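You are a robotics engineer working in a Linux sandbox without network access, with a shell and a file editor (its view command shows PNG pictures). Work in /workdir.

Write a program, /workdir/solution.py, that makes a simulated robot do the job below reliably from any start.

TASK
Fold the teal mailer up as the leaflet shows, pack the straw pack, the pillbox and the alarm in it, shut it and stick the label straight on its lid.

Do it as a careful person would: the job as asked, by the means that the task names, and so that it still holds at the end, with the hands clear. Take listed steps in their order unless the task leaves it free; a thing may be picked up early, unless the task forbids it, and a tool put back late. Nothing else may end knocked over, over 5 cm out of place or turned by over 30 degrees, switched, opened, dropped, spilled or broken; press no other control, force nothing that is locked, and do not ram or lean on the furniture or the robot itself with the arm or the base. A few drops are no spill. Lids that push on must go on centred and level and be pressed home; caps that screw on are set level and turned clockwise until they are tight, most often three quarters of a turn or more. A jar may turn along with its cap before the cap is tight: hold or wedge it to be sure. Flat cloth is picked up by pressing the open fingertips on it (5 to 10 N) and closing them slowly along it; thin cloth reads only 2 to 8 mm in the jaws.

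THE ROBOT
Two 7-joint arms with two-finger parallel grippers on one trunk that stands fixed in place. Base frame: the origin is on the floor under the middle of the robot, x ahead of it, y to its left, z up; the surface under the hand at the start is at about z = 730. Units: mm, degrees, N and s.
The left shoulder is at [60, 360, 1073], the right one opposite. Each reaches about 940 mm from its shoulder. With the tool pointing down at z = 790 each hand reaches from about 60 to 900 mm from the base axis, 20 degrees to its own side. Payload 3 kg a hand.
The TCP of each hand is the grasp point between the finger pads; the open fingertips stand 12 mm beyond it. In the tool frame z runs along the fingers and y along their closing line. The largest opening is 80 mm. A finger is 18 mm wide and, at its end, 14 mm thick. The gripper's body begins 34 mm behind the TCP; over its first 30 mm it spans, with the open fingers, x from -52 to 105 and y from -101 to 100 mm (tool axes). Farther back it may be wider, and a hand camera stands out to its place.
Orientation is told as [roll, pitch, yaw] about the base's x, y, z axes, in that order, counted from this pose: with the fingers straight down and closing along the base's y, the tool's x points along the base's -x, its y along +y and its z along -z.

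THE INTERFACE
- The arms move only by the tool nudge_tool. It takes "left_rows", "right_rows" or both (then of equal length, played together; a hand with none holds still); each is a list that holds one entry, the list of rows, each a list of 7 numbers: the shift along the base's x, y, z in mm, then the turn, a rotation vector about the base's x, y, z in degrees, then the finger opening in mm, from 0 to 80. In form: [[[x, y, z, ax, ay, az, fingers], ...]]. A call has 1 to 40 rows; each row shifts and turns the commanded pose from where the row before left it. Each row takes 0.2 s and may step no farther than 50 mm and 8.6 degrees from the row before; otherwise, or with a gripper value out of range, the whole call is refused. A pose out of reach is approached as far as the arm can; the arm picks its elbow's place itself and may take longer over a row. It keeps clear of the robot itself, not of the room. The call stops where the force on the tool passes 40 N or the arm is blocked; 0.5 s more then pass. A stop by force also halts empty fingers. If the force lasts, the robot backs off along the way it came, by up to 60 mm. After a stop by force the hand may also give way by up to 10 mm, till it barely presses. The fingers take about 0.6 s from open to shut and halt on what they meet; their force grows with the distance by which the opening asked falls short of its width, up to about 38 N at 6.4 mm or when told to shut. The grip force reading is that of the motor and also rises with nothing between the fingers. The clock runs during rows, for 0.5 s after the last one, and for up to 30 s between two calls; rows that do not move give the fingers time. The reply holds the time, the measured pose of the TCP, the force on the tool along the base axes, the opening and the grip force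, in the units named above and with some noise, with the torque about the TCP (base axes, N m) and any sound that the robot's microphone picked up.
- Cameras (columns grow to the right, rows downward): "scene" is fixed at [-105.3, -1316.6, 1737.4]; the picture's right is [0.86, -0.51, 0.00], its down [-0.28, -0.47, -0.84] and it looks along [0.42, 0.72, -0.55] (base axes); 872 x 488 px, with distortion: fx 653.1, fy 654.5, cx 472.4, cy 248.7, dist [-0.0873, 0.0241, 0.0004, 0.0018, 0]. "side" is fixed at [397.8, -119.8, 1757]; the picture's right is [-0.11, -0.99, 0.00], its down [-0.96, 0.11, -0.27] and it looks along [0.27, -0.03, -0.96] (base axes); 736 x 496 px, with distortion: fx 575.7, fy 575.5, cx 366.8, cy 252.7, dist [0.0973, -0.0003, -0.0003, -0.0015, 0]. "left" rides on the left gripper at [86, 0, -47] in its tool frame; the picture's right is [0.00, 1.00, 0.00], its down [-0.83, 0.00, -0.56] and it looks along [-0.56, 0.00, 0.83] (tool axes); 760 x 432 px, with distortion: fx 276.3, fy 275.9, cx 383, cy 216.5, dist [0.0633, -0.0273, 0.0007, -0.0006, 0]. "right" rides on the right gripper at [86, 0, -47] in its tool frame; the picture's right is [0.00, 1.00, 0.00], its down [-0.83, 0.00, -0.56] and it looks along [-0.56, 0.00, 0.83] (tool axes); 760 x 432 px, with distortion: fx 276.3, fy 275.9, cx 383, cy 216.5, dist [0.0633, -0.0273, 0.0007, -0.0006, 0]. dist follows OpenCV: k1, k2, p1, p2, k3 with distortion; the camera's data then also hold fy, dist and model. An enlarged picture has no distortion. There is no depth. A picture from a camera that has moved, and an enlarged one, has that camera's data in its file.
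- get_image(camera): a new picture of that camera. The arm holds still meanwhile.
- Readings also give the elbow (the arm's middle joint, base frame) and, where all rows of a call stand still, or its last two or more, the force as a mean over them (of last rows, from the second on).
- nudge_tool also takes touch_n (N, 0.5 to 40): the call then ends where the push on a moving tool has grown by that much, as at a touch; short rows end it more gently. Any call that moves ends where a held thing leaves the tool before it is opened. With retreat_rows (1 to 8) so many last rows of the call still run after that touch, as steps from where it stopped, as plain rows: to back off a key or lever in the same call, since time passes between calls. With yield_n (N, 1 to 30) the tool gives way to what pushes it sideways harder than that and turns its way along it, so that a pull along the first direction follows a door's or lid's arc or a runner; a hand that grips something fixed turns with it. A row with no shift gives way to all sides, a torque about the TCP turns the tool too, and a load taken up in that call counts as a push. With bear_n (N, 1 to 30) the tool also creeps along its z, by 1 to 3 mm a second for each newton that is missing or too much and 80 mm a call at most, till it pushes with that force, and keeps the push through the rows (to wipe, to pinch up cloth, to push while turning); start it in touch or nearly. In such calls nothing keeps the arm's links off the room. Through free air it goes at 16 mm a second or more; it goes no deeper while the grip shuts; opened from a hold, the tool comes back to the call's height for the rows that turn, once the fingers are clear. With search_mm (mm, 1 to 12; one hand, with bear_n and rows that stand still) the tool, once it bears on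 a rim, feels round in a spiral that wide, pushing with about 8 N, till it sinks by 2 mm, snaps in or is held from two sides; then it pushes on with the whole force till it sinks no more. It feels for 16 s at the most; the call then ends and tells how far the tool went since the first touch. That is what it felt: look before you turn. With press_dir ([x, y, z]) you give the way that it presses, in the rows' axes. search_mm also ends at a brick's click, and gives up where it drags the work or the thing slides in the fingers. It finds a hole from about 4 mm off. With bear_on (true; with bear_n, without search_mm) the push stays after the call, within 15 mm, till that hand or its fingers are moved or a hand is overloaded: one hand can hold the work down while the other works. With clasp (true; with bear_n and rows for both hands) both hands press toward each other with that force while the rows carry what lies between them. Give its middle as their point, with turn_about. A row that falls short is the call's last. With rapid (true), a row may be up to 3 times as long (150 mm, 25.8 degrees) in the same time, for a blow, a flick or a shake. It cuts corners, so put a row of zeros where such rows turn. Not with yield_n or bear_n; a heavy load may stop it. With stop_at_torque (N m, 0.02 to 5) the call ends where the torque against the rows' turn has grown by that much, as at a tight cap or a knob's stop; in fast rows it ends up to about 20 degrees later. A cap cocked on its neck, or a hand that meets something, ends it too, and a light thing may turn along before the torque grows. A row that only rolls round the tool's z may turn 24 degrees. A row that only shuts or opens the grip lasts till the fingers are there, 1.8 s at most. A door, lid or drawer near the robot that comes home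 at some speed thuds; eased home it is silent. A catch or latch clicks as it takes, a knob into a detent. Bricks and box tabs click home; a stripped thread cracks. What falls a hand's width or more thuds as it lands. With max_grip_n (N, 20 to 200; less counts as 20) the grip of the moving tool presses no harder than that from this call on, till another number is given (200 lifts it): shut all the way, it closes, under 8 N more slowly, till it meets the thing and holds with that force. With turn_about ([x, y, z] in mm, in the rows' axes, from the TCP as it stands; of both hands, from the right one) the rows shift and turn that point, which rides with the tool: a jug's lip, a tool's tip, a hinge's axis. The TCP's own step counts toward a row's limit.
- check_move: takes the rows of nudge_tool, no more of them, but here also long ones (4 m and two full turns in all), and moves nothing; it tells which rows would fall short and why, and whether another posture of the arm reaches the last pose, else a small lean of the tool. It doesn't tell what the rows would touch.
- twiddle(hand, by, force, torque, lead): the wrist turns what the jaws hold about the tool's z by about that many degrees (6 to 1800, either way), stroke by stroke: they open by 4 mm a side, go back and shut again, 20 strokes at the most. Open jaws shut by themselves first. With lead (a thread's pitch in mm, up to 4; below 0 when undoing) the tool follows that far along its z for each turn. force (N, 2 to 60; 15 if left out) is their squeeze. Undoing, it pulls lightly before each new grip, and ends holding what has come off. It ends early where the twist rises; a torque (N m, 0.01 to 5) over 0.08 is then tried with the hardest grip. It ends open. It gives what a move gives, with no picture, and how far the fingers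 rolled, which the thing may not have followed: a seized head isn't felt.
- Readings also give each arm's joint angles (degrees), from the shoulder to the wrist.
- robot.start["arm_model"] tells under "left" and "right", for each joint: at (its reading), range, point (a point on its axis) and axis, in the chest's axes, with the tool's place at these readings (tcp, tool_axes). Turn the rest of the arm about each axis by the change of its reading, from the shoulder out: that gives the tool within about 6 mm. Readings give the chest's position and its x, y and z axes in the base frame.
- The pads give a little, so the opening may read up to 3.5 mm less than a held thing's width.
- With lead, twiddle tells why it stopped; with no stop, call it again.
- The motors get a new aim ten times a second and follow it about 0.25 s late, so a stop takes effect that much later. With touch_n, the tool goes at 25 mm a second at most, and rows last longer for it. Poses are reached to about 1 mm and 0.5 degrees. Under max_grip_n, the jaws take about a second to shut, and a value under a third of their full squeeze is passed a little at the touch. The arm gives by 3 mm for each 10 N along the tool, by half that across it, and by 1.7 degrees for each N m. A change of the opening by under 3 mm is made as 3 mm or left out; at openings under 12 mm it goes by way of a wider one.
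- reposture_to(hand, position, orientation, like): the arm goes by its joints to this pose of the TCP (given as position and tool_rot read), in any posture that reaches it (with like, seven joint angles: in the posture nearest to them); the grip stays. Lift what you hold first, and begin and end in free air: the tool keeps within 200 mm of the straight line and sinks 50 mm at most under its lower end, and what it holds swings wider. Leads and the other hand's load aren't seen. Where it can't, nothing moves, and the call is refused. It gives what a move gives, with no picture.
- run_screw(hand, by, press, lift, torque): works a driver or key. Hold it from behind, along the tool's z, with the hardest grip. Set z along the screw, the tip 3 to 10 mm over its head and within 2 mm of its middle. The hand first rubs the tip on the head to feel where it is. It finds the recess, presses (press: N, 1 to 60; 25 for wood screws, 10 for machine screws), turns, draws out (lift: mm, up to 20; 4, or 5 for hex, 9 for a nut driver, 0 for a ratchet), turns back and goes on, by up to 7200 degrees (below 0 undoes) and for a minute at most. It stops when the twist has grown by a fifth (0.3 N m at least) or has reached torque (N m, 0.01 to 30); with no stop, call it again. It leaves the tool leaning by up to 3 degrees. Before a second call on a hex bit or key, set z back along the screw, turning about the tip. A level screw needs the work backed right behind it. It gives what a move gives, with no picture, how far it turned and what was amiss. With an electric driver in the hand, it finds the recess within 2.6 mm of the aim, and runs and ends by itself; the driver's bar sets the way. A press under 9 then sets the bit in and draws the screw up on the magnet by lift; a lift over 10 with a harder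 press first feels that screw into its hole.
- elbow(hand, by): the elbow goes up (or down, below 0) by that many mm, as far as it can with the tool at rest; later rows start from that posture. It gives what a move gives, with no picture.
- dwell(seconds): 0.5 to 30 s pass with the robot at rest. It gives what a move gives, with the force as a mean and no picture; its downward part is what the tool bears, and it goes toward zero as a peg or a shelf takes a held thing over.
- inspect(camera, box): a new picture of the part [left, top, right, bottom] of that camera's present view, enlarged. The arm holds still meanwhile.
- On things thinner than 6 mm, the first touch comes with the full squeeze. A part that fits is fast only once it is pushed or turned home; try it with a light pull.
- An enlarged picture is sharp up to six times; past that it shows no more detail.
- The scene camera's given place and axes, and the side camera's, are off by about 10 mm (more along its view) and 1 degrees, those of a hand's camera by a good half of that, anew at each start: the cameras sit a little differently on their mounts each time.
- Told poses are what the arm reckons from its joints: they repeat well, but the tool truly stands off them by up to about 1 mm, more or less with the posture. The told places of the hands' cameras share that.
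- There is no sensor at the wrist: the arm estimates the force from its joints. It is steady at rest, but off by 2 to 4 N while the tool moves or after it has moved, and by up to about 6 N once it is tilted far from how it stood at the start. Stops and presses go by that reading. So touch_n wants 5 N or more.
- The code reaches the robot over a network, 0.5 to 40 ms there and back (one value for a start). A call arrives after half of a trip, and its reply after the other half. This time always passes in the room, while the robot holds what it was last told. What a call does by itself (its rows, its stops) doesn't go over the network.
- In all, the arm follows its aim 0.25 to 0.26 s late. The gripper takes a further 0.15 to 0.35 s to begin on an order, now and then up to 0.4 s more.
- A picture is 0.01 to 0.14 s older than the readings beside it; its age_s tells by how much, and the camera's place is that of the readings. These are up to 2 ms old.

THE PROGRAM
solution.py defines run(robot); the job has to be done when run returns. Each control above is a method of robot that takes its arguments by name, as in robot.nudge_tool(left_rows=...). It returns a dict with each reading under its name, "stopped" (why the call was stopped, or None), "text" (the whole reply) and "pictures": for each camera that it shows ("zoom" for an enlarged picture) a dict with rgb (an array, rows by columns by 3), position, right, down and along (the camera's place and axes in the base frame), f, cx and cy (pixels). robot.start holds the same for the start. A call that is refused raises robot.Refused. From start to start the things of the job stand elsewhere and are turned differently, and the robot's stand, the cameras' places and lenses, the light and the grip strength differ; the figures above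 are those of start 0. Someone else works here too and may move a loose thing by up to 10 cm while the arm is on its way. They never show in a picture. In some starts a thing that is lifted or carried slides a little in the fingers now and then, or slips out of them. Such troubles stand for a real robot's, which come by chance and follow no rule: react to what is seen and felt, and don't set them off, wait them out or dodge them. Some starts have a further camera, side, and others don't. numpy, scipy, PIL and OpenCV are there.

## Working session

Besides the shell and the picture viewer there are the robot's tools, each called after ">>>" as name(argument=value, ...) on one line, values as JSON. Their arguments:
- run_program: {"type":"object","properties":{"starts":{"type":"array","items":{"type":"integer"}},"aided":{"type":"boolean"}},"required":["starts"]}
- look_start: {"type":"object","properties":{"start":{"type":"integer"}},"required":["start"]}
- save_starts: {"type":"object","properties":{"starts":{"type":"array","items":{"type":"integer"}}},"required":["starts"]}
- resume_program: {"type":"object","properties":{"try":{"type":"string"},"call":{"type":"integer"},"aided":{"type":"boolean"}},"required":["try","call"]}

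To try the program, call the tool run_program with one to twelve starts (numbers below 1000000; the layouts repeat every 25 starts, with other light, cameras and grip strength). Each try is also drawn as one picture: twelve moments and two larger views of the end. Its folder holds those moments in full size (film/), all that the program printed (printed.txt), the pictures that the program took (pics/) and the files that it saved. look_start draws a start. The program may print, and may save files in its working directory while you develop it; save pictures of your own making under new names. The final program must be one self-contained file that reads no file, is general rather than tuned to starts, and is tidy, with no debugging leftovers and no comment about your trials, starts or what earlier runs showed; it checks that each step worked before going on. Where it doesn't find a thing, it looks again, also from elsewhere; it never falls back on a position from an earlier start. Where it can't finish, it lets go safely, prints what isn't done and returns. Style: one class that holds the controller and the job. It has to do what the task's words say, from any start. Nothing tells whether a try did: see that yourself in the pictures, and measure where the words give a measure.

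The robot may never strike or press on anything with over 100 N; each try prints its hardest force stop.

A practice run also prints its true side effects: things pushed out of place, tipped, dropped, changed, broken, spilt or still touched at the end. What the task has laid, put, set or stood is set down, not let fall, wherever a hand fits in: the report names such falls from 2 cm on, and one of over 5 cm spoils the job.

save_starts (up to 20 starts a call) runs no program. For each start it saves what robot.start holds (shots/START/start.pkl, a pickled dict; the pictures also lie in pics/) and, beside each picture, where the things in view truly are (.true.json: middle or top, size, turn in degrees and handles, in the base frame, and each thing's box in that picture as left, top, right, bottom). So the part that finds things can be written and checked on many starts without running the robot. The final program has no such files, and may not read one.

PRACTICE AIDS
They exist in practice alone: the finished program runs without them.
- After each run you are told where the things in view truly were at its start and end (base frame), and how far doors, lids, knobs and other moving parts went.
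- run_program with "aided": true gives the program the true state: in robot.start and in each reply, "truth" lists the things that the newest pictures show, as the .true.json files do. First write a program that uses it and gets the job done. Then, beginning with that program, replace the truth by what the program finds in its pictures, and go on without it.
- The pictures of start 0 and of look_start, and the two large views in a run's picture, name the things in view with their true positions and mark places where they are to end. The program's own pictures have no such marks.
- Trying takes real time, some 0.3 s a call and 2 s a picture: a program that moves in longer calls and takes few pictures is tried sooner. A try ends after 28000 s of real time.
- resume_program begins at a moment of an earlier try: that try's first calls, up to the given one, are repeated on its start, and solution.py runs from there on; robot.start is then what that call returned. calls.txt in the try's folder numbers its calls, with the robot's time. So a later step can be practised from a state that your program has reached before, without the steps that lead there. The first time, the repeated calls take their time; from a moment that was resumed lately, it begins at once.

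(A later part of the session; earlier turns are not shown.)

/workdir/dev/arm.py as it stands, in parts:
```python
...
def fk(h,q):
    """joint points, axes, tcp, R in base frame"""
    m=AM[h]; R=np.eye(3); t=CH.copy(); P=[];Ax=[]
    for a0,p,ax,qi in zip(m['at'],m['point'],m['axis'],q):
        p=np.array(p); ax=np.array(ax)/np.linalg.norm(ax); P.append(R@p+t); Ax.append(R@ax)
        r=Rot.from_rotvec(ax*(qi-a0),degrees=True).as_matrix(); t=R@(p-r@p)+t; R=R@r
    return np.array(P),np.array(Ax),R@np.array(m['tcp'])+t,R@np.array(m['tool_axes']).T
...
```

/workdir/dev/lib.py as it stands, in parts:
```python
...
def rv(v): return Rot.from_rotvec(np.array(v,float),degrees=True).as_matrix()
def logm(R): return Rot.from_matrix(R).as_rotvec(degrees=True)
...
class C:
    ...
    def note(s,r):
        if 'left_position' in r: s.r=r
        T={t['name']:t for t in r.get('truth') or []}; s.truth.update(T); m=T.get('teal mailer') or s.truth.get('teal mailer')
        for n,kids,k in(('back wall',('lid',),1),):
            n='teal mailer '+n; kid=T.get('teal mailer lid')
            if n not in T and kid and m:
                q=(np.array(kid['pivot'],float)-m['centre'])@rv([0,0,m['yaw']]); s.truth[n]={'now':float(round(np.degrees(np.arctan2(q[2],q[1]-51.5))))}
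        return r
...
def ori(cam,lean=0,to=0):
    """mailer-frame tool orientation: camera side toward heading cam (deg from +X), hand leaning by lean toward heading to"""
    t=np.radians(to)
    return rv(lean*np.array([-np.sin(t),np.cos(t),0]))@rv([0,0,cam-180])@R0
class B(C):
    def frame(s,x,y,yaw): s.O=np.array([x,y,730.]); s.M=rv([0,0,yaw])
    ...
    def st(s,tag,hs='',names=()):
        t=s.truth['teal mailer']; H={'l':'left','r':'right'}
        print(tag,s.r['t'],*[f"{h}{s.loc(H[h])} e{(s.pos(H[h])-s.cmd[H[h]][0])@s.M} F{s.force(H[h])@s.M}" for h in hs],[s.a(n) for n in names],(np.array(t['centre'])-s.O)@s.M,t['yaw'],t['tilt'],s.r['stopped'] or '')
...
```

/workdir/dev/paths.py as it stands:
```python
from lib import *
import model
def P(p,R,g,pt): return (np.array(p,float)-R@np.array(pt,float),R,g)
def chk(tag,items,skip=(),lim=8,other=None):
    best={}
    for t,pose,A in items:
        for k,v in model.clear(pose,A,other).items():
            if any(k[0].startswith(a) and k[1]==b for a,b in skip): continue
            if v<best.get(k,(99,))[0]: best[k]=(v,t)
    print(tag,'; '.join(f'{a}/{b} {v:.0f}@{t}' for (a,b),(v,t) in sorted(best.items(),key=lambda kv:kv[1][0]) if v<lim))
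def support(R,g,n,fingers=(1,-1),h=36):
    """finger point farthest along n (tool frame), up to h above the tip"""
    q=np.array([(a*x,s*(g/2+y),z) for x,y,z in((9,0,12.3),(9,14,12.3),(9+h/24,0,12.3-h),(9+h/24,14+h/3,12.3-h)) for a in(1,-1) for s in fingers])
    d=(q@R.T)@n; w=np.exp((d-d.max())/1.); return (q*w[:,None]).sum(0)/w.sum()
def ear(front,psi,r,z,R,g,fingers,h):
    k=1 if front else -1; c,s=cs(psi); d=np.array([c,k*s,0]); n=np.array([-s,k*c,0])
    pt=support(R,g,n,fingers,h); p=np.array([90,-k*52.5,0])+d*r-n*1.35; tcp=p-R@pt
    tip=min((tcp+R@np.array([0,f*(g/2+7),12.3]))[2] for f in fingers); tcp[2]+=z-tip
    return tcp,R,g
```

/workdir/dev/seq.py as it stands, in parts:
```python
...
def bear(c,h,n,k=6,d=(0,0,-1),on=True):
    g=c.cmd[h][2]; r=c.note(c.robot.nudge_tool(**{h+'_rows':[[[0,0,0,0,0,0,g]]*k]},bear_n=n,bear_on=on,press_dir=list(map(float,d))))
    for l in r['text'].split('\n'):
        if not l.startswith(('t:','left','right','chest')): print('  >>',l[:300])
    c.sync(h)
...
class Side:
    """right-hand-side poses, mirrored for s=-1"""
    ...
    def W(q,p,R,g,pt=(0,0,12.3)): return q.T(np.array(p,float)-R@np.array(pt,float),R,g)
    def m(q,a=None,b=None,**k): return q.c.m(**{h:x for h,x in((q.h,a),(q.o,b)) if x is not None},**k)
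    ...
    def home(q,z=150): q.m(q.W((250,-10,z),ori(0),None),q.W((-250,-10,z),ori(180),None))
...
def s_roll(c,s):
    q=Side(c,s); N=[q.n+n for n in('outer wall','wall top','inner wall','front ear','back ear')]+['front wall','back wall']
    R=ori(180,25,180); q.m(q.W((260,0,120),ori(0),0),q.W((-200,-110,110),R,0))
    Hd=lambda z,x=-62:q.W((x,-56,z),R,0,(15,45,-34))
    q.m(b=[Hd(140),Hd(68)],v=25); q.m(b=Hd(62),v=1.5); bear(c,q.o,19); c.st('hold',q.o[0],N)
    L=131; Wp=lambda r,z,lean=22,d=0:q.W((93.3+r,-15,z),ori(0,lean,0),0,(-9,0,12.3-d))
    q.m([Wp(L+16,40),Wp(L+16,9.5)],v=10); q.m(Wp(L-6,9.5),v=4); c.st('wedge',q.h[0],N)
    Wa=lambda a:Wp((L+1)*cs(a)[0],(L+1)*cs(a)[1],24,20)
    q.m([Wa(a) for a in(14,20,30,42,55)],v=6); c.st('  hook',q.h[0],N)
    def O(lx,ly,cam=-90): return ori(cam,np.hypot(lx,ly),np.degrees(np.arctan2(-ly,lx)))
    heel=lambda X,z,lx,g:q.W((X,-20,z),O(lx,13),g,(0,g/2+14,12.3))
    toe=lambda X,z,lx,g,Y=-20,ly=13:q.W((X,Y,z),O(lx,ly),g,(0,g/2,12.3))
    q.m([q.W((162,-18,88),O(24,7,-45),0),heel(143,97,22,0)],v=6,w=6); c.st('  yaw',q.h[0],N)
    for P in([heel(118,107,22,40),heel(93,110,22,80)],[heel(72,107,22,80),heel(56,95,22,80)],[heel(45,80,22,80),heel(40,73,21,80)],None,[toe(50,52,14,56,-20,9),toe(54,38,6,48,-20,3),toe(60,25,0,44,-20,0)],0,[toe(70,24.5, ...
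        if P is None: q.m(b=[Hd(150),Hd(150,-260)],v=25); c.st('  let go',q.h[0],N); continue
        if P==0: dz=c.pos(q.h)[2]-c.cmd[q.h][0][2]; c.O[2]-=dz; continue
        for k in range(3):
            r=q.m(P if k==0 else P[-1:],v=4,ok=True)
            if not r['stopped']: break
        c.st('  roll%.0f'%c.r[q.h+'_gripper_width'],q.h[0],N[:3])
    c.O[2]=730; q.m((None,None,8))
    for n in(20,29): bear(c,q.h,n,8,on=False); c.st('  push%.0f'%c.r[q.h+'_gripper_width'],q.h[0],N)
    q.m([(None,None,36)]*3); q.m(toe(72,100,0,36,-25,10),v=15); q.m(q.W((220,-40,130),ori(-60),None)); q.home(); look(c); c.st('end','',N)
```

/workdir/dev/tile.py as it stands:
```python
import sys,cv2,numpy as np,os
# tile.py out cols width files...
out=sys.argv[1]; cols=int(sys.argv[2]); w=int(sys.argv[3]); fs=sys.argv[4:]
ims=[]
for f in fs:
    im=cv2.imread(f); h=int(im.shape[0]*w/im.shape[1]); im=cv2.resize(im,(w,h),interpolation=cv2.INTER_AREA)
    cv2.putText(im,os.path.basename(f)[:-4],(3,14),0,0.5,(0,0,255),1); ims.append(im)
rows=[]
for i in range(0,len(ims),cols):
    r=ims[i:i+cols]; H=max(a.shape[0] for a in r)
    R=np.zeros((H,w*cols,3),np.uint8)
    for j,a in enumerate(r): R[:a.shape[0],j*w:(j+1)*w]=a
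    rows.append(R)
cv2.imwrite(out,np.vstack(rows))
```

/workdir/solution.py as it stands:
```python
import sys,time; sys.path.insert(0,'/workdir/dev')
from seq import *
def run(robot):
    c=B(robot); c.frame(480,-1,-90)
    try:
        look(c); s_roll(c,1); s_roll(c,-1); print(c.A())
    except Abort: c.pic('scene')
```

View /workdir/runs/043_start6/film.png

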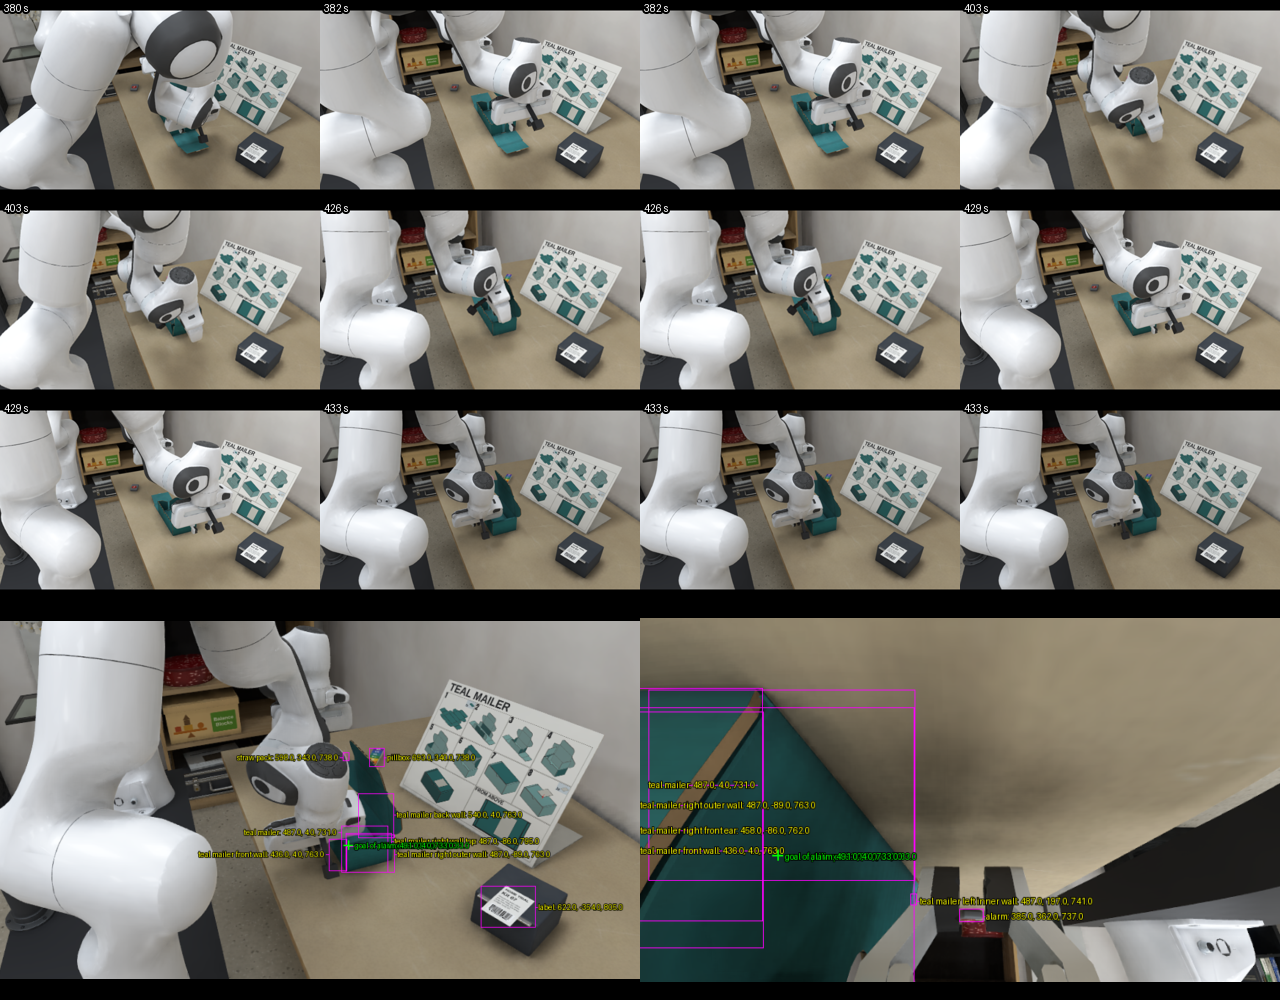

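```bash
cd /workdir; python - <<'E'
s=open('dev/seq.py').read()
s=s.replace("q.m(b=[Hd(140),Hd(68)],v=25); q.m(b=Hd(62),v=1.5)","q.m(b=[Hd(140),Hd(80)],v=25); q.m(b=[Hd(76),Hd(72),Hd(69),Hd(67),Hd(65.5),Hd(64),Hd(62.5)],v=5)")
s=s.replace("    for n in(20,29): bear(c,q.h,n,8,on=False); c.st('  push%.0f'%c.r[q.h+'_gripper_width'],q.h[0],N)\n    q.m([(None,None,36)]*3)","""    for n in(20,29): bear(c,q.h,n,8,on=False); c.st('  push%.0f'%c.r[q.h+'_gripper_width'],q.h[0],N)
    q.m([(None,None,20)]*3); bear(c,q.h,29,10,on=False); c.st('  push%.0f'%c.r[q.h+'_gripper_width'],q.h[0],N)
    q.m([(None,None,36)]*3)""")
open('dev/seq.py','w').write(s)
E
sed -i 's/look(c); s_roll(c,1); s_roll(c,-1)/look(c); s_roll(c,-1)/; s/c.frame(480,-1,-90)/c.frame(487,4,-90)/' solution.py
```

```text
(no output)
```

>>> resume_program(try="043_start6", call=194, aided=true)

```text
start 6: the program ran to its end; ended at 482 s after 26 calls; force stops 0; side effects: none; picture: runs/044_start6/film.png
truly, at the start (base frame, mm): teal mailer middle [420.0, -37.0, 731.0], turned -94.0 degrees; straw pack middle [598.0, 343.0, 738.0], turned -98.0 degrees; teal mailer inside top [424.0, -38.0, 733.0], turned -94.0 degrees; pillbox middle [693.0, 340.0, 738.0], turned 52.0 degrees; alarm middle [385.0, 362.0, 737.0], turned -114.0 degrees; label middle [622.0, -354.0, 805.0], turned -68.0 degrees; teal mailer left inner wall middle [432.0, 156.0, 731.0], turned to -0.0 degrees (shut 90.0, open 0.0); teal mailer back wall middle [503.0, -43.0, 731.0], turned to -0.0 degrees (shut 90.0, open 0.0); teal mailer right back ear middle [494.0, -155.0, 731.0], turned to 0.0 degrees (shut 90.0, open 0.0); teal mailer left wall top middle [430.0, 122.0, 731.0], turned to -0.0 degrees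 (shut 90.0, open 0.0); teal mailer right outer wall middle [412.0, -162.0, 731.0], turned to -0.0 degrees (shut 90.0, open 0.0); teal mailer lid middle [584.0, -48.0, 731.0], turned to -0.0 degrees (shut 90.0, open 0.0); teal mailer right lid wing middle [577.0, -153.0, 731.0], turned to 0.0 degrees (shut 90.0, open 0.0); teal mailer left outer wall middle [428.0, 87.0, 731.0], turned to -0.0 degrees (shut 90.0, open 0.0); teal mailer right wall top middle [410.0, -197.0, 731.0], turned to -0.0 degrees (shut 90.0, open 0.0); teal mailer front wall middle [337.0, -32.0, 731.0], turned to 0.0 degrees (shut 90.0, open 0.0)
truly, at the end (base frame, mm): teal mailer middle [497.0, 6.0, 731.0], turned -96.0 degrees; straw pack middle [598.0, 343.0, 738.0], turned -98.0 degrees; pillbox middle [693.0, 340.0, 738.0], turned 52.0 degrees; alarm middle [385.0, 362.0, 737.0], turned -114.0 degrees; label middle [622.0, -354.0, 805.0], turned -68.0 degrees; teal mailer left wall top middle [507.0, 96.0, 795.0], turned to 90.2 degrees (shut 90.0, open 0.0); teal mailer left front ear middle [478.0, 99.0, 762.0], turned to 89.4 degrees (shut 90.0, open 0.0); teal mailer left lid wing middle [538.0, 86.0, 845.0], turned to 84.1 degrees (shut 90.0, open 0.0); teal mailer left outer wall middle [507.0, 99.0, 763.0], turned to 89.6 degrees (shut 90.0, open 0.0); teal mailer left inner wall middle [507.0, 92.0, 764.0], turned to 89.1 degrees (shut 90.0, open 0.0); teal mailer left back ear middle [536.0, 92.0, 762.0], turned to 89.4 degrees (shut 90.0, open 0.0); teal mailer right wall top middle [488.0, -84.0, 795.0], turned to 83.0 degrees (shut 90.0, open 0.0); teal mailer right front ear middle [459.0, -81.0, 762.0], turned to 89.4 degrees (shut 90.0, open 0.0); teal mailer front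 wall middle [446.0, 11.0, 763.0], turned to 89.2 degrees (shut 90.0, open 0.0); teal mailer right outer wall middle [487.0, -87.0, 763.0], turned to 89.6 degrees (shut 90.0, open 0.0); teal mailer right inner wall middle [488.0, -80.0, 765.0], turned to 96.3 degrees (shut 90.0, open 0.0)
truly, parts that move: teal mailer left inner wall turns from 90 (shut) to 0 (open) degrees: -0 at the start, -0 to 135 on the way, 89.1 at the end; teal mailer back wall turns from 90 (shut) to 0 (open) degrees: -0 at the start, -0 to 89 on the way, 89 at the end; teal mailer right back ear turns from 90 (shut) to 0 (open) degrees: 0 at the start, 0 to 90.6 on the way, 89.4 at the end; teal mailer left wall top turns from 90 (shut) to 0 (open) degrees: -0 at the start, -0 to 91.6 on the way, 90.2 at the end; teal mailer right outer wall turns from 90 (shut) to 0 (open) degrees: -0 at the start, -0 to 90.4 on the way, 89.6 at the end; teal mailer lid turns from 90 (shut) to 0 (open) degrees: -0 at the start, -12.4 to 9.5 on the way, -1.8 at the end; teal mailer right lid wing turns from 90 (shut) to 0 (open) degrees: 0 at the start, -1 to 0 on the way, -1 at the end; teal mailer left outer wall turns from 90 (shut) to 0 (open) degrees: -0 at the start, -0 to 90.6 on the way, 89.6 at the end
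hold 436.8 r[ 28.5 -98.7  25.9] e[0. 0. 0.] F[ 0.4 -2.  18.6] [0.3, 0.5, 15.7, 89.7, 88.0, 89.5, 88.4] [0. 0. 2.] -90.0 0 
wedge 441.6 l[-228.1  -14.8    6.4] e[-1.4  0.1  0.3] F[-4.2 -2.7  0.7] [-0.0, 0.6, 16.4, 89.7, 88.0, 89.7, 88.5] [0. 0. 2.] -90.0 0 
  hook 445.9 l[-170.1  -15.3   85.9] e[-1.  -0.4 -0.2] F[-2.6 -2.4  1.6] [33.0, 11.0, 33.6, 89.7, 88.0, 89.7, 88.5] [ 1. -0.  2.] -90.0 0 
  yaw 449.7 l[-156.5  -20.4   91.9] e[-0.4 -1.   0.1] F[-3.5 -0.3  0.7] [44.3, 10.4, 32.9, 89.7, 88.0, 89.6, 88.5] [1. 1. 2.] -91.0 0 
  roll79 451.0 l[-143.7  -18.7   91.7] e[-0.6 -1.   1.8] F[-3.1 -1.9  4.6] [73.3, 9.2, 31.6] [1. 1. 2.] -91.0 0 
   gap 11 bulge bulge
  roll80 453.7 l[-106.3  -18.7   76. ] e[-0.2 -1.   1.1] F[-1.8 -0.9  4.5] [87.3, 14.3, 48.0] [2. 2. 2.] -91.0 0 
   gap -3 j6 bulge
  roll80 456.9 l[-90.8 -19.2  54.3] e[-0.3 -1.4  0.5] F[-3.1 -2.3  0.6] [90.2, 18.3, 81.2] [2. 2. 2.] -91.0 0 
  let go 459.9 l[-91.5 -18.8  54. ] e[-1.  -1.   0.2] F[-2.2 -1.8  1.7] [89.6, 17.2, 83.3, 90.0, 89.4, 88.9, 85.8] [1. 2. 1.] -91.0 0 
  >> the left forearm leant on something, up to 15 N
  roll44 462.6 l[-80.5 -23.   30.9] e[ 0.9 -3.4  5.9] F[-0.6 -2.4  5.7] [89.1, 15.5, 129.5] [-1.  9. 11.] -90.0 5 
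  >> the left forearm leant on something, up to 7 N
  roll29 463.8 l[-83. -22.  36.] e[ 0.5 -2.4  5.6] F[-1.6 -1.1  3.3] [90.4, 18.4, 135.0] [-2.  11.  15.9] -90.0 5 
  >> the left forearm leant on something, up to 6 N
  roll11 465.0 l[-87.1 -22.   34.7] e[-1.7 -2.5  4.3] F[-5.8 -1.1  3.6] [90.6, 48.0, 127.1] [ 1.  13.  13.9] -89.0 4 
  >> the left forearm leant on something, up to 5 N
  >> the left forearm leant on something, up to 6 N
  push9 469.2 l[-87.1 -21.4  22.8] e[0. 0. 0.] F[-4.  -5.3 22.4] [90.4, 60.9, 118.7, 90.0, 90.0, 89.1, 83.3] [ 2. 14.  6.] -89.0 3 
  >> the left forearm leant on something, up to 5 N
  >> heard: click
  push10 471.3 l[-87.5 -21.4  20.1] e[0. 0. 0.] F[-2.7 -3.1 25.9] [89.6, 85.9, 94.6, 89.5, 89.4, 89.1, 85.4] [ 3. 14.  6.] -90.0 3 
  >> the left forearm leant on something, up to 5 N
  >> the left forearm leant on something, up to 5 N
  push20 476.5 l[-86.3 -21.3  19.5] e[0. 0. 0.] F[ 0.4 -1.8 27.6] [89.6, 91.6, 88.8, 89.4, 89.4, 89.3, 86.3] [ 2. 16.  4.] -89.0 2 
  >> the left forearm leant on something, up to 5 N
  >> the left forearm leant on something, up to 4 N
SHORT left  row 3 (row 3: joint 5, 6 at its end (1 is at the shoulder); short by 11.0 mm and 3.0 degrees)
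```

```bash
cd /workdir; ls runs/044_start6/film; python dev/tile.py dev/m.png 2 800 $(ls runs/044_start6/film/*.png | sed -n '5p;7p;9p;12p')
```

```text
00_380s.png
01_402s.png
02_402s.png
03_424s.png
04_429s.png
05_429s.png
06_454s.png
07_454s.png
08_479s.png
09_482s.png
10_482s.png
11_482s.png
```

View /workdir/dev/m.png

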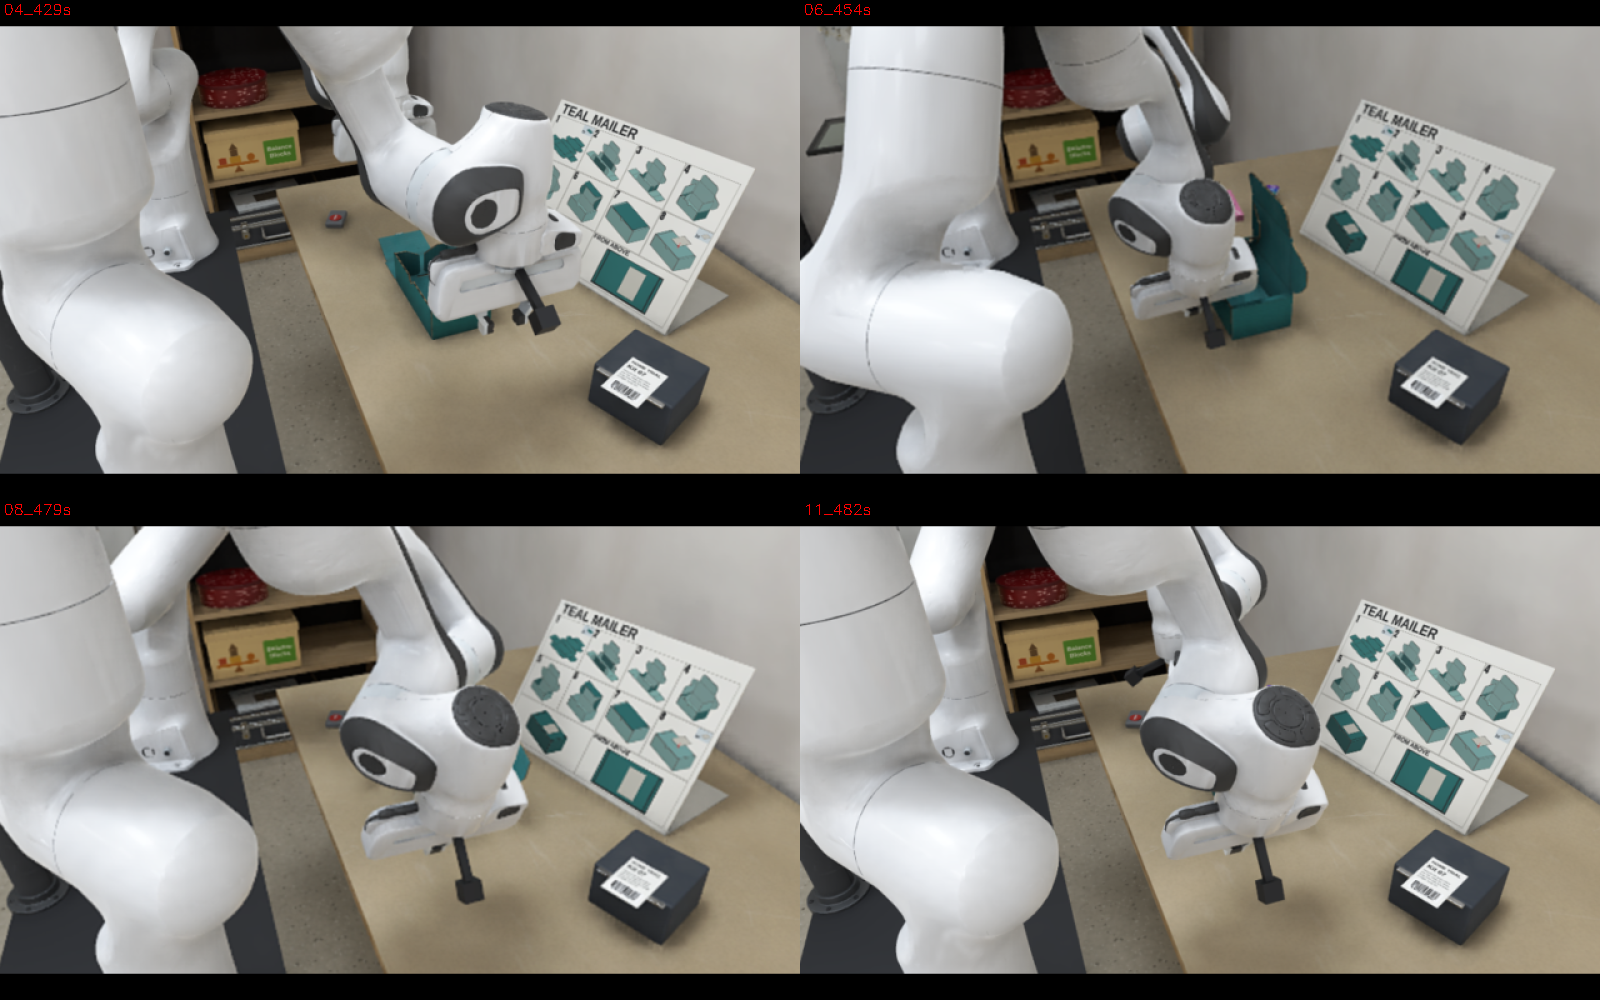

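```bash
cd /workdir
cat > solution.py <<'E'
import sys,time,pickle; sys.path.insert(0,'/workdir/dev')
from seq import *
def run(robot):
    c=B(robot); log=[]; c.frame(480,0,-90)
    class Tap:
        def __getattr__(s,n):
            f=getattr(robot,n)
            if not callable(f): return f
            def g(**k):
                r=f(**k); log.append((n,k,{a:b for a,b in r.items() if a not in('pictures','truth')})); return r
            return g
    c.robot=Tap()
    def O(lx,ly,cam=-90): return ori(cam,np.hypot(lx,ly),np.degrees(np.arctan2(-ly,lx)))
    def slow(q,pose,n):
        h=q.h; p0,R0_,_=c.cmd[h]; p,R,g=pose; a=logm(R@R0_.T)
        for i in range(1,n+1): q.m((p0+(p-p0)*i/n,rv(a*i/n)@R0_,g),v=15,w=5,ok=True)
    try:
        q=Side(c,1); q.home(200); c.note(c.robot.dwell(seconds=3)); q.m([(None,None,None)]*15)
        for x in(480,590):
            c.frame(x,0,-90); q.home(170); q.m(b=q.W((-330,-50,200),ori(180),None))
            for pose,n in((q.W((200,0,130),O(22,0,0),0),3),(q.W((143,-20,130),O(22,8),0),5),(q.W((90,-20,100),O(22,13),0),3),(q.W((80,-20,70),O(0,0),0),4),(q.W((0,60,70),O(0,-20),0),4),(q.W((-50,-60,70),O(-20,0,0),0),5),(q.W((100,-60,70),O(30,0,0),0),6),(q.W((250,0,150),O(0,0,0),0),4)): slow(q,pose,n)
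            q.m([(None,None,None)]*15)
    except Abort: pass
    pickle.dump((robot.start['arm_model'],log),open('joints.pkl','wb'))
E
```

```text
(no output)
```

>>> run_program(starts=[6], aided=true)

```text
start 6: the program ran to its end; ended at 97 s after 77 calls; force stops 0; side effects: none; picture: runs/045_start6/film.png
truly, at the start (base frame, mm): teal mailer middle [420.0, -37.0, 731.0], turned -94.0 degrees; straw pack middle [598.0, 343.0, 738.0], turned -98.0 degrees; teal mailer inside top [424.0, -38.0, 733.0], turned -94.0 degrees; pillbox middle [693.0, 340.0, 738.0], turned 52.0 degrees; alarm middle [385.0, 362.0, 737.0], turned -114.0 degrees; label middle [622.0, -354.0, 805.0], turned -68.0 degrees; teal mailer left inner wall middle [432.0, 156.0, 731.0], turned to -0.0 degrees (shut 90.0, open 0.0); teal mailer back wall middle [503.0, -43.0, 731.0], turned to -0.0 degrees (shut 90.0, open 0.0); teal mailer right back ear middle [494.0, -155.0, 731.0], turned to 0.0 degrees (shut 90.0, open 0.0); teal mailer left wall top middle [430.0, 122.0, 731.0], turned to -0.0 degrees (shut 90.0, open 0.0); teal mailer right outer wall middle [412.0, -162.0, 731.0], turned to -0.0 degrees (shut 90.0, open 0.0); teal mailer lid middle [584.0, -48.0, 731.0], turned to -0.0 degrees (shut 90.0, open 0.0); teal mailer right lid wing middle [577.0, -153.0, 731.0], turned to 0.0 degrees (shut 90.0, open 0.0); teal mailer left outer wall middle [428.0, 87.0, 731.0], turned to -0.0 degrees (shut 90.0, open 0.0); teal mailer right wall top middle [410.0, -197.0, 731.0], turned to -0.0 degrees (shut 90.0, open 0.0); teal mailer front wall middle [337.0, -32.0, 731.0], turned to 0.0 degrees (shut 90.0, open 0.0)
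truly, at the end (base frame, mm): teal mailer middle [420.0, -37.0, 731.0], turned -94.0 degrees; straw pack middle [598.0, 343.0, 738.0], turned -98.0 degrees; teal mailer inside top [424.0, -38.0, 733.0], turned -94.0 degrees; pillbox middle [693.0, 340.0, 738.0], turned 52.0 degrees; alarm middle [385.0, 362.0, 737.0], turned -114.0 degrees; label middle [622.0, -354.0, 805.0], turned -68.0 degrees; label feeder middle [662.0, -338.0, 767.0], turned -68.0 degrees; teal mailer right lid wing middle [577.0, -153.0, 731.0], turned to 0.0 degrees (shut 90.0, open 0.0); teal mailer right back ear middle [494.0, -155.0, 731.0], turned to 0.0 degrees (shut 90.0, open 0.0); teal mailer right inner wall middle [408.0, -231.0, 731.0], turned to -0.0 degrees (shut 90.0, open 0.0); teal mailer right wall top middle [410.0, -197.0, 731.0], turned to -0.0 degrees (shut 90.0, open 0.0); teal mailer right outer wall middle [412.0, -162.0, 731.0], turned to -0.0 degrees (shut 90.0, open 0.0); teal mailer lid middle [584.0, -48.0, 731.0], turned to -0.0 degrees (shut 90.0, open 0.0); teal mailer tuck flap middle [662.0, -52.0, 731.0], turned to -0.0 degrees (shut 90.0, open 0.0); teal mailer back wall middle [503.0, -43.0, 731.0], turned to -0.0 degrees (shut 90.0, open 0.0); teal mailer left inner wall middle [432.0, 156.0, 731.0], turned to -0.0 degrees (shut 90.0, open 0.0)
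truly, parts that move: teal mailer left inner wall turns from 90 (shut) to 0 (open) degrees: -0 at the start, -0 to -0 on the way, -0 at the end; teal mailer back wall turns from 90 (shut) to 0 (open) degrees: -0 at the start, -0 to -0 on the way, -0 at the end; teal mailer right back ear turns from 90 (shut) to 0 (open) degrees: 0 at the start, 0 to 0 on the way, 0 at the end; teal mailer left wall top turns from 90 (shut) to 0 (open) degrees: -0 at the start, -0 to -0 on the way, -0 at the end; teal mailer right outer wall turns from 90 (shut) to 0 (open) degrees: -0 at the start, -0 to -0 on the way, -0 at the end; teal mailer lid turns from 90 (shut) to 0 (open) degrees: -0 at the start, -0 to -0 on the way, -0 at the end; teal mailer right lid wing turns from 90 (shut) to 0 (open) degrees: 0 at the start, 0 to 0 on the way, 0 at the end; teal mailer left outer wall turns from 90 (shut) to 0 (open) degrees: -0 at the start, -0 to -0 on the way, -0 at the end
```

```bash
cd /workdir; ls runs/045_start6; cat > dev/t_ik.py <<'E'
import pickle,glob
from arm import *
np.set_printoptions(suppress=True,precision=0,linewidth=200)
am,log=pickle.load(open(glob.glob('/workdir/runs/045_start6/**/joints.pkl',recursive=True)[0],'rb'))
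def track(h,q,t1,R1,W=np.ones(7),n=30):
    q=np.array(q,float); _,_,t0,R0=fk(h,q); a=Rot.from_matrix(R1@R0.T).as_rotvec()
    for i in range(1,n+1):
        for _ in range(2):
            P,A,t,r=fk(h,q); e=np.r_[(t0+(t1-t0)*i/n-t)/1000,(Rot.from_rotvec(a*i/n)*Rot.from_matrix(R0@r.T)).as_rotvec()]; J=np.vstack([np.cross(A,t-P).T/1000,A.T])
            q+=np.degrees(W*(np.linalg.pinv(J*W)@e))
    return q
prev=None
for n,k,r in log:
    q=np.array(r['right_joint angles'])
    if prev is not None:
        _,_,t,R=fk('right',q); print(n[:5],r['t'],r['right_position'],r['right_tool_rot'],q,'minnorm-real',track('right',prev,t,R)-q,r['right_elbow'])
    prev=q
E
cd dev; python t_ik.py | cut -c1-190
```

```text
calls.txt
film
film.png
joints.pkl
pics
printed.txt
solution.py
dwell 6.7 [469.0, -250.6, 941.8] [0.0, 0.0, 90.0] [ 22.  -9.  -7. 150.  -2.  38. -74.] minnorm-real [ 0. -0. -0. -0. -0.  0.  0.] [92.1, -358.0, 1398.0]
nudge 10.2 [469.0, -250.6, 941.8] [0.0, 0.0, 90.0] [ 22.  -9.  -7. 150.  -2.  38. -74.] minnorm-real [-0.  0.  0. -0. -0.  0.  0.] [92.1, -358.0, 1398.0]
nudge 11.1 [469.3, -250.4, 912.0] [0.0, 0.0, 90.0] [ 22.  -5.  -7. 152.  -1.  33. -74.] minnorm-real [ 0. -0. -0. -0. -0.  0.  0.] [115.1, -349.0, 1395.0]
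nudge 12.2 [469.3, -250.6, 911.9] [0.0, 0.0, 90.0] [ 22.  -5.  -7. 152.  -1.  33. -74.] minnorm-real [-0.  0.  0.  0.  0. -0. -0.] [115.1, -349.0, 1395.0]
nudge 13.6 [472.7, -235.3, 898.2] [0.0, -7.1, 90.1] [ 24.  -2.  -8. 151.  14.  29. -86.] minnorm-real [-0.  0.  0. -0.  0.  0. -0.] [130.1, -341.8, 1392.0]
nudge 14.5 [476.4, -220.2, 884.2] [-0.1, -14.4, 90.2] [  25.    1.   -7.  150.   31.   28. -101.] minnorm-real [-0. -0.  0.  0. -0. -0.  0.] [146.1, -332.1, 1387.0]
nudge 15.5 [479.7, -205.1, 870.7] [-0.1, -22.2, 90.0] [  24.    5.   -6.  148.   49.   29. -116.] minnorm-real [ 0.  0. -0. -0.  0.  0. -0.] [163.0, -322.8, 1381.1]
nudge 16.9 [475.0, -193.0, 870.8] [6.2, -22.4, 70.9] [  25.    5.   -4.  148.   54.   27. -100.] minnorm-real [ 0.  0. -0. -0.  0.  0. -0.] [161.0, -320.0, 1381.1]
nudge 18.2 [470.6, -182.0, 871.0] [11.8, -20.8, 51.7] [ 26.   4.  -3. 149.  58.  24. -84.] minnorm-real [ 0.  0. -0. -0.  0.  0. -0.] [158.2, -317.1, 1382.1]
nudge 19.6 [466.3, -170.0, 870.8] [16.7, -17.6, 33.5] [ 28.   4.  -2. 150.  62.  22. -68.] minnorm-real [ 0.  0. -0. -0.  0.  0. -0.] [155.1, -313.0, 1382.1]
nudge 20.9 [461.8, -157.9, 871.2] [20.2, -13.0, 15.4] [ 30.   4.  -1. 150.  65.  19. -50.] minnorm-real [ 0.  0. -0. -0.  0.  0. -0.] [153.0, -307.8, 1381.9]
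nudge 22.2 [457.2, -146.9, 871.0] [22.4, -8.0, -1.8] [ 31.   5.   0. 150.  68.  15. -33.] minnorm-real [ 0.  0. -0. -0.  0.  0. -0.] [152.0, -303.2, 1381.1]
nudge 23.1 [457.5, -129.9, 861.1] [22.4, -9.4, -1.8] [ 32.   8.   3. 148.  75.  13. -38.] minnorm-real [ 0. -0. -0. -0.  0.  0. -0.] [162.9, -290.1, 1375.0]
nudge 24.0 [456.3, -112.0, 850.8] [22.4, -10.9, -2.2] [ 33.  11.   5. 145.  83.   9. -44.] minnorm-real [ 0. -0. -0. -0.  0.  0. -0.] [173.8, -277.0, 1366.9]
nudge 24.9 [456.4, -94.1, 841.2] [22.4, -12.5, -2.7] [ 34.  14.   7. 142.  93.   6. -51.] minnorm-real [ 0. -0. -0.  0.  0.  0.  0.] [185.1, -262.9, 1359.1]
nudge 25.8 [457.5, -91.6, 833.1] [16.8, -9.4, -1.7] [ 39.  15.   2. 144.  66.   6. -24.] minnorm-real [ 1.  0. -1. -0.  0.  0. -0.] [185.1, -255.0, 1356.0]
nudge 26.7 [457.6, -87.1, 826.1] [11.1, -6.6, -0.6] [ 49.  16.  -9. 144.  44.  10.  -2.] minnorm-real [ 1.  0. -0. -0.  0.  0. -0.] [180.0, -242.0, 1352.9]
nudge 27.6 [458.1, -83.4, 819.7] [5.4, -3.2, -0.3] [ 58.  18. -19. 142.  30.  16.  12.] minnorm-real [ 0.  0. -0. -0.  0.  0. -0.] [176.0, -227.8, 1348.1]
nudge 28.5 [459.2, -80.0, 812.4] [0.0, 0.0, -0.2] [ 62.  21. -24. 138.  22.  24.  20.] minnorm-real [ 0.  0. -0. -0.  0.  0. -0.] [175.0, -213.0, 1341.0]
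nudge 29.5 [479.9, -60.2, 811.6] [-0.1, 4.9, -0.1] [ 59.  25. -22. 130.  23.  33.  18.] minnorm-real [ 0.  0. -0. -0.  0.  0. -0.] [191.1, -201.8, 1327.2]
nudge 30.4 [500.7, -39.6, 811.7] [0.0, 10.1, 0.0] [ 56.  30. -21. 120.  24.  42.  17.] minnorm-real [ 0.  0. -0. -0.  0.  0. -0.] [208.9, -192.1, 1310.0]
nudge 31.3 [521.8, -20.2, 811.5] [0.1, 15.0, 0.0] [ 53.  35. -19. 111.  25.  52.  17.] minnorm-real [ 0.  0. -0. -0.  0.  0. -0.] [229.0, -183.0, 1288.9]
nudge 32.2 [542.6, -0.4, 811.4] [-0.1, 19.6, 0.0] [ 50.  40. -18. 100.  26.  61.  18.] minnorm-real [ 0.  0. -0. -0.  0.  0. -0.] [249.8, -175.2, 1263.0]
nudge 33.5 [518.3, 10.9, 811.4] [0.2, 20.0, 18.1] [ 53.  40. -17. 101.  20.  62.   6.] minnorm-real [-1. -0.  1.  0. -1. -0.  1.] [239.0, -167.1, 1267.1]
nudge 34.8 [493.3, 22.0, 811.2] [-0.3, 20.0, 35.9] [ 55.  38. -16. 103.  12.  61.  -3.] minnorm-real [ 0.  0. -0. -0.  0.  0. -0.] [225.1, -161.8, 1273.0]
nudge 36.1 [468.9, 32.1, 810.9] [-0.1, 20.0, 54.3] [ 57.  36. -14. 106.   5.  58. -13.] minnorm-real [ 0.  0. -0. -0.  0.  0. -0.] [212.0, -159.9, 1280.8]
nudge 37.4 [443.5, 43.2, 811.2] [0.1, 20.0, 72.1] [ 59.  34. -11. 110.  -2.  55. -22.] minnorm-real [ 0.  0. -0.  0.  0. -0. -0.] [197.9, -159.0, 1290.8]
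nudge 38.8 [418.8, 53.9, 811.5] [0.2, 20.1, 89.9] [ 63.  32. -11. 114.  -8.  51. -32.] minnorm-real [-1. -0.  1. -0. -1.  0.  1.] [180.9, -158.0, 1300.0]
nudge 39.7 [419.0, 27.6, 811.4] [0.0, 11.5, 89.9] [ 59.  26. -10. 125.  -5.  38. -36.] minnorm-real [ 0.  0. -0.  0.  0. -0. -0.] [182.0, -185.9, 1320.9]
nudge 40.6 [418.9, 0.2, 811.2] [-0.2, 3.3, 90.0] [ 53.  22.  -7. 134.   0.  27. -44.] minnorm-real [ 0.  0. -0. -0.  0.  0. -0.] [185.0, -212.1, 1336.1]
nudge 41.7 [418.8, -25.9, 810.6] [0.2, -5.1, 90.1] [ 42.  19.   1. 141.  12.  17. -58.] minnorm-real [ 0.  0. -0. -0.  0.  0. -0.] [193.1, -237.0, 1345.1]
nudge 42.6 [418.2, -52.3, 810.3] [-0.2, -13.7, 89.9] [ 24.  18.  18. 146.  31.   9. -80.] minnorm-real [-0.  0.  0.  0. -0. -0.  0.] [208.2, -267.1, 1348.8]
nudge 43.6 [418.5, -79.6, 810.3] [-0.2, -21.9, 89.9] [   1.   20.   39.  147.   55.    6. -108.] minnorm-real [-2.  1.  2.  0. -3. -1.  2.] [227.8, -306.0, 1347.9]
nudge 44.5 [418.3, -106.3, 810.9] [-0.1, -30.1, 90.0] [ -20.   24.   54.  148.   72.    7. -132.] minnorm-real [ 1. -0. -0. -0.  0.  0. -0.] [245.0, -355.2, 1342.0]
nudge 45.6 [433.5, -142.6, 831.0] [-0.1, -22.9, 89.8] [ -13.   13.   43.  151.   55.   14. -114.] minnorm-real [-0.  0.  0.  0. -0. -0.  0.] [200.0, -335.0, 1367.1]
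nudge 46.7 [448.9, -178.5, 851.1] [0.3, -15.2, 89.7] [ -9.   7.  34. 153.  34.  19. -97.] minnorm-real [-0.  0.  0.  0. -0. -0.  0.] [171.1, -331.1, 1379.2]
nudge 47.8 [463.7, -215.2, 871.4] [0.0, -7.7, 89.7] [ -9.   2.  28. 152.  16.  24. -85.] minnorm-real [-0.  0.  0.  0. -0. -0.  0.] [150.1, -334.8, 1385.9]
nudge 48.9 [479.1, -251.1, 892.1] [0.2, 0.0, 89.8] [-10.  -0.  25. 150.   0.  30. -75.] minnorm-real [-0. -0.  0.  0.  0.  0. -0.] [137.9, -339.1, 1388.9]
nudge 52.5 [478.9, -251.1, 891.8] [0.1, 0.0, 89.7] [-10.  -0.  25. 150.   0.  30. -75.] minnorm-real [ 0.  0. -0. -0. -0. -0.  0.] [137.9, -339.1, 1388.9]
nudge 54.7 [579.0, -250.4, 911.8] [0.1, 0.0, 89.8] [-10.  12.  22. 131.  -7.  39. -73.] minnorm-real [-0.  0.  0. -0. -0.  0.  0.] [201.0, -354.0, 1367.1]
nudge 56.6 [579.0, -250.9, 911.6] [0.1, 0.0, 89.8] [-10.  12.  22. 131.  -7.  39. -73.] minnorm-real [ 0. -0. -0.  0.  0. -0. -0.] [201.0, -354.0, 1367.1]
nudge 57.5 [582.1, -235.6, 897.6] [0.0, -7.6, 89.7] [-13.  14.  25. 131.   3.  34. -81.] minnorm-real [-0.  0.  0.  0. -0. -0.  0.] [213.1, -360.0, 1361.0]
nudge 58.4 [585.6, -220.7, 884.4] [-0.2, -14.8, 89.9] [-17.  17.  29. 131.  12.  31. -89.] minnorm-real [-0.  0.  0.  0. -0. -0.  0.] [226.9, -368.1, 1353.7]
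nudge 59.3 [589.0, -204.6, 871.2] [0.3, -22.2, 89.7] [-21.  21.  34. 130.  21.  30. -97.] minnorm-real [-0.  0.  0.  0. -0. -0.  0.] [243.9, -381.0, 1342.1]
nudge 60.6 [584.6, -193.1, 871.0] [6.0, -22.4, 70.7] [-18.  20.  32. 131.  26.  27. -82.] minnorm-real [ 0. -0. -0. -0.  0.  0. -0.] [241.0, -372.0, 1344.9]
nudge 61.9 [580.5, -181.3, 871.1] [11.8, -20.8, 51.7] [-14.  20.  31. 132.  30.  25. -67.] minnorm-real [ 0. -0. -0. -0.  0.  0. -0.] [238.1, -362.0, 1346.8]
nudge 63.2 [576.2, -170.4, 871.4] [16.7, -17.8, 33.3] [-11.  19.  29. 133.  34.  22. -51.] minnorm-real [ 0. -0. -0. -0.  0.  0. -0.] [234.0, -351.9, 1349.0]
nudge 64.5 [571.6, -158.8, 871.1] [20.1, -13.1, 15.4] [ -6.  18.  27. 134.  37.  19. -33.] minnorm-real [-0.  0.  0.  0. -0. -0.  0.] [231.1, -341.1, 1351.0]
nudge 65.9 [567.0, -146.6, 871.4] [22.3, -8.1, -1.7] [ -1.  18.  24. 135.  39.  16. -16.] minnorm-real [ 0. -0. -0. -0.  0.  0. -0.] [227.9, -330.1, 1352.1]
nudge 66.8 [566.2, -129.4, 860.8] [22.3, -9.5, -2.1] [  0.  20.  25. 135.  40.  12. -15.] minnorm-real [-0.  0.  0.  0. -0. -0.  0.] [237.1, -324.0, 1344.8]
nudge 67.7 [566.0, -111.7, 851.5] [22.3, -11.0, -2.1] [  2.  22.  26. 134.  41.   8. -15.] minnorm-real [ 0. -0. -0. -0.  0.  0. -0.] [248.2, -318.2, 1337.1]
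nudge 68.6 [565.4, -94.5, 840.8] [22.6, -12.7, -2.6] [  2.  26.  28. 133.  42.   4. -16.] minnorm-real [ 0. -0. -0. -0.  0.  0. -0.] [260.0, -313.0, 1327.1]
nudge 69.5 [566.5, -91.0, 834.2] [16.7, -9.9, -1.4] [ 18.  24.  12. 131.  31.  10.  -2.] minnorm-real [-0.  0.  0.  0. -0. -0.  0.] [249.0, -281.0, 1327.1]
nudge 70.4 [567.3, -87.4, 826.3] [11.1, -6.6, -0.7] [ 28.  25.   1. 128.  21.  16.   9.] minnorm-real [ 0.  0. -0. -0.  0.  0. -0.] [245.0, -260.0, 1323.0]
nudge 71.3 [568.0, -83.2, 819.5] [5.6, -3.6, -0.2] [ 34.  27.  -5. 125.  14.  23.  17.] minnorm-real [ 0.  0. -0. -0.  0.  0. -0.] [244.0, -244.0, 1315.9]
nudge 72.2 [568.4, -79.2, 811.6] [0.2, -0.4, 0.0] [ 38.  30.  -9. 120.   9.  30.  23.] minnorm-real [ 0.  0. -0. -0.  0.  0. -0.] [246.0, -228.9, 1307.1]
nudge 73.3 [588.8, -59.4, 812.0] [-0.1, 4.8, 0.0] [ 37.  34.  -8. 110.  10.  40.  22.] minnorm-real [ 0.  0. -0. -0.  0.  0. -0.] [264.0, -222.0, 1288.1]
nudge 74.2 [610.0, -39.8, 812.1] [0.0, 10.0, 0.1] [35. 40. -6. 99. 12. 51. 22.] minnorm-real [ 0.  0. -0. -0.  0.  0. -0.] [284.1, -216.2, 1261.8]
nudge 75.1 [630.7, -19.7, 811.3] [0.1, 14.9, 0.0] [33. 47. -5. 86. 12. 61. 22.] minnorm-real [ 0.  0. -0. -0.  0.  0. -0.] [304.2, -209.9, 1230.0]
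nudge 76.2 [652.6, -0.0, 811.4] [0.1, 20.0, 0.1] [31. 56. -4. 68. 13. 74. 23.] minnorm-real [ 0.  0. -0. -0.  0.  0. -0.] [326.0, -204.7, 1182.0]
nudge 77.5 [627.8, 10.6, 811.2] [0.2, 19.7, 17.9] [33. 54. -2. 72.  7. 73. 11.] minnorm-real [ 0.  0. -0. -0.  0.  0. -0.] [315.0, -195.8, 1194.0]
nudge 78.9 [602.2, 22.2, 811.5] [0.1, 19.6, 36.0] [36. 51. -1. 77.  0. 71. -1.] minnorm-real [ 0.  0. -0. -0.  0.  0. -0.] [301.9, -186.9, 1209.0]
nudge 80.2 [578.5, 32.7, 811.2] [0.2, 19.7, 54.1] [ 39.  48.  -1.  83.  -5.  68. -13.] minnorm-real [-1.  0.  1. -0. -1.  0.  1.] [286.1, -178.2, 1223.1]
nudge 81.5 [553.6, 43.5, 812.2] [-0.1, 19.8, 71.9] [ 41.  44.   1.  90. -12.  64. -23.] minnorm-real [ 0. -0. -0.  0.  0. -0. -0.] [271.1, -174.9, 1241.0]
nudge 82.8 [527.6, 53.8, 811.2] [0.0, 19.8, 89.9] [ 42.  41.   3.  96. -19.  58. -33.] minnorm-real [ 0. -0. -0.  0.  0. -0. -0.] [256.1, -175.0, 1258.0]
nudge 83.7 [528.0, 27.9, 811.7] [0.0, 11.4, 90.1] [ 37.  35.   5. 107. -16.  46. -37.] minnorm-real [ 0. -0. -0.  0.  0. -0. -0.] [255.9, -204.2, 1282.9]
nudge 84.9 [528.2, 0.3, 810.5] [-0.2, 3.0, 89.8] [ 30.  32.   8. 116. -12.  35. -44.] minnorm-real [ 0. -0. -0.  0.  0. -0. -0.] [258.2, -232.9, 1300.0]
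nudge 85.8 [527.7, -26.4, 811.0] [-0.3, -5.2, 90.0] [ 21.  29.  13. 124.  -5.  25. -53.] minnorm-real [-0.  0.  0. -0. -0.  0.  0.] [260.9, -262.0, 1310.9]
nudge 86.8 [528.5, -53.5, 810.7] [-0.1, -13.5, 90.0] [  8.  28.  23. 129.   4.  18. -66.] minnorm-real [-0.  0.  0.  0. -0. -0.  0.] [270.1, -298.3, 1314.9]
nudge 87.9 [528.6, -80.3, 810.2] [0.0, -21.7, 90.0] [ -8.  30.  36. 133.  13.  13. -80.] minnorm-real [-0.  0.  0.  0. -0. -0.  0.] [282.9, -345.1, 1310.8]
nudge 88.8 [527.5, -106.4, 810.4] [-0.3, -30.4, 90.2] [-26.  36.  48. 136.  19.  10. -94.] minnorm-real [-1.  0.  0.  0. -2. -0.  2.] [293.1, -404.9, 1297.1]
nudge 89.9 [543.7, -142.6, 830.3] [0.1, -23.0, 90.0] [-22.  27.  42. 136.  15.  18. -89.] minnorm-real [ 0. -0. -0. -0.  0.  0. -0.] [266.0, -383.1, 1326.0]
nudge 91.0 [558.2, -178.6, 851.3] [0.3, -15.5, 89.9] [-17.  21.  34. 134.   8.  24. -83.] minnorm-real [-0.  0.  0.  0. -0. -0.  0.] [244.0, -368.0, 1343.0]
nudge 92.2 [573.3, -215.2, 870.9] [0.3, -7.9, 89.9] [-14.  18.  28. 132.  -0.  31. -77.] minnorm-real [-0.  0.  0. -0. -0.  0.  0.] [229.8, -362.0, 1352.0]
nudge 93.3 [588.6, -250.1, 891.6] [-0.1, -0.1, 90.0] [-11.  15.  23. 129. -10.  37. -72.] minnorm-real [-0.  0.  0. -0. -0.  0.  0.] [221.1, -359.0, 1357.1]
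nudge 96.8 [588.6, -250.2, 891.6] [-0.1, -0.1, 90.0] [-11.  15.  23. 129. -10.  37. -72.] minnorm-real [-0.  0.  0. -0. -0.  0.  0.] [220.0, -359.0, 1357.0]
```

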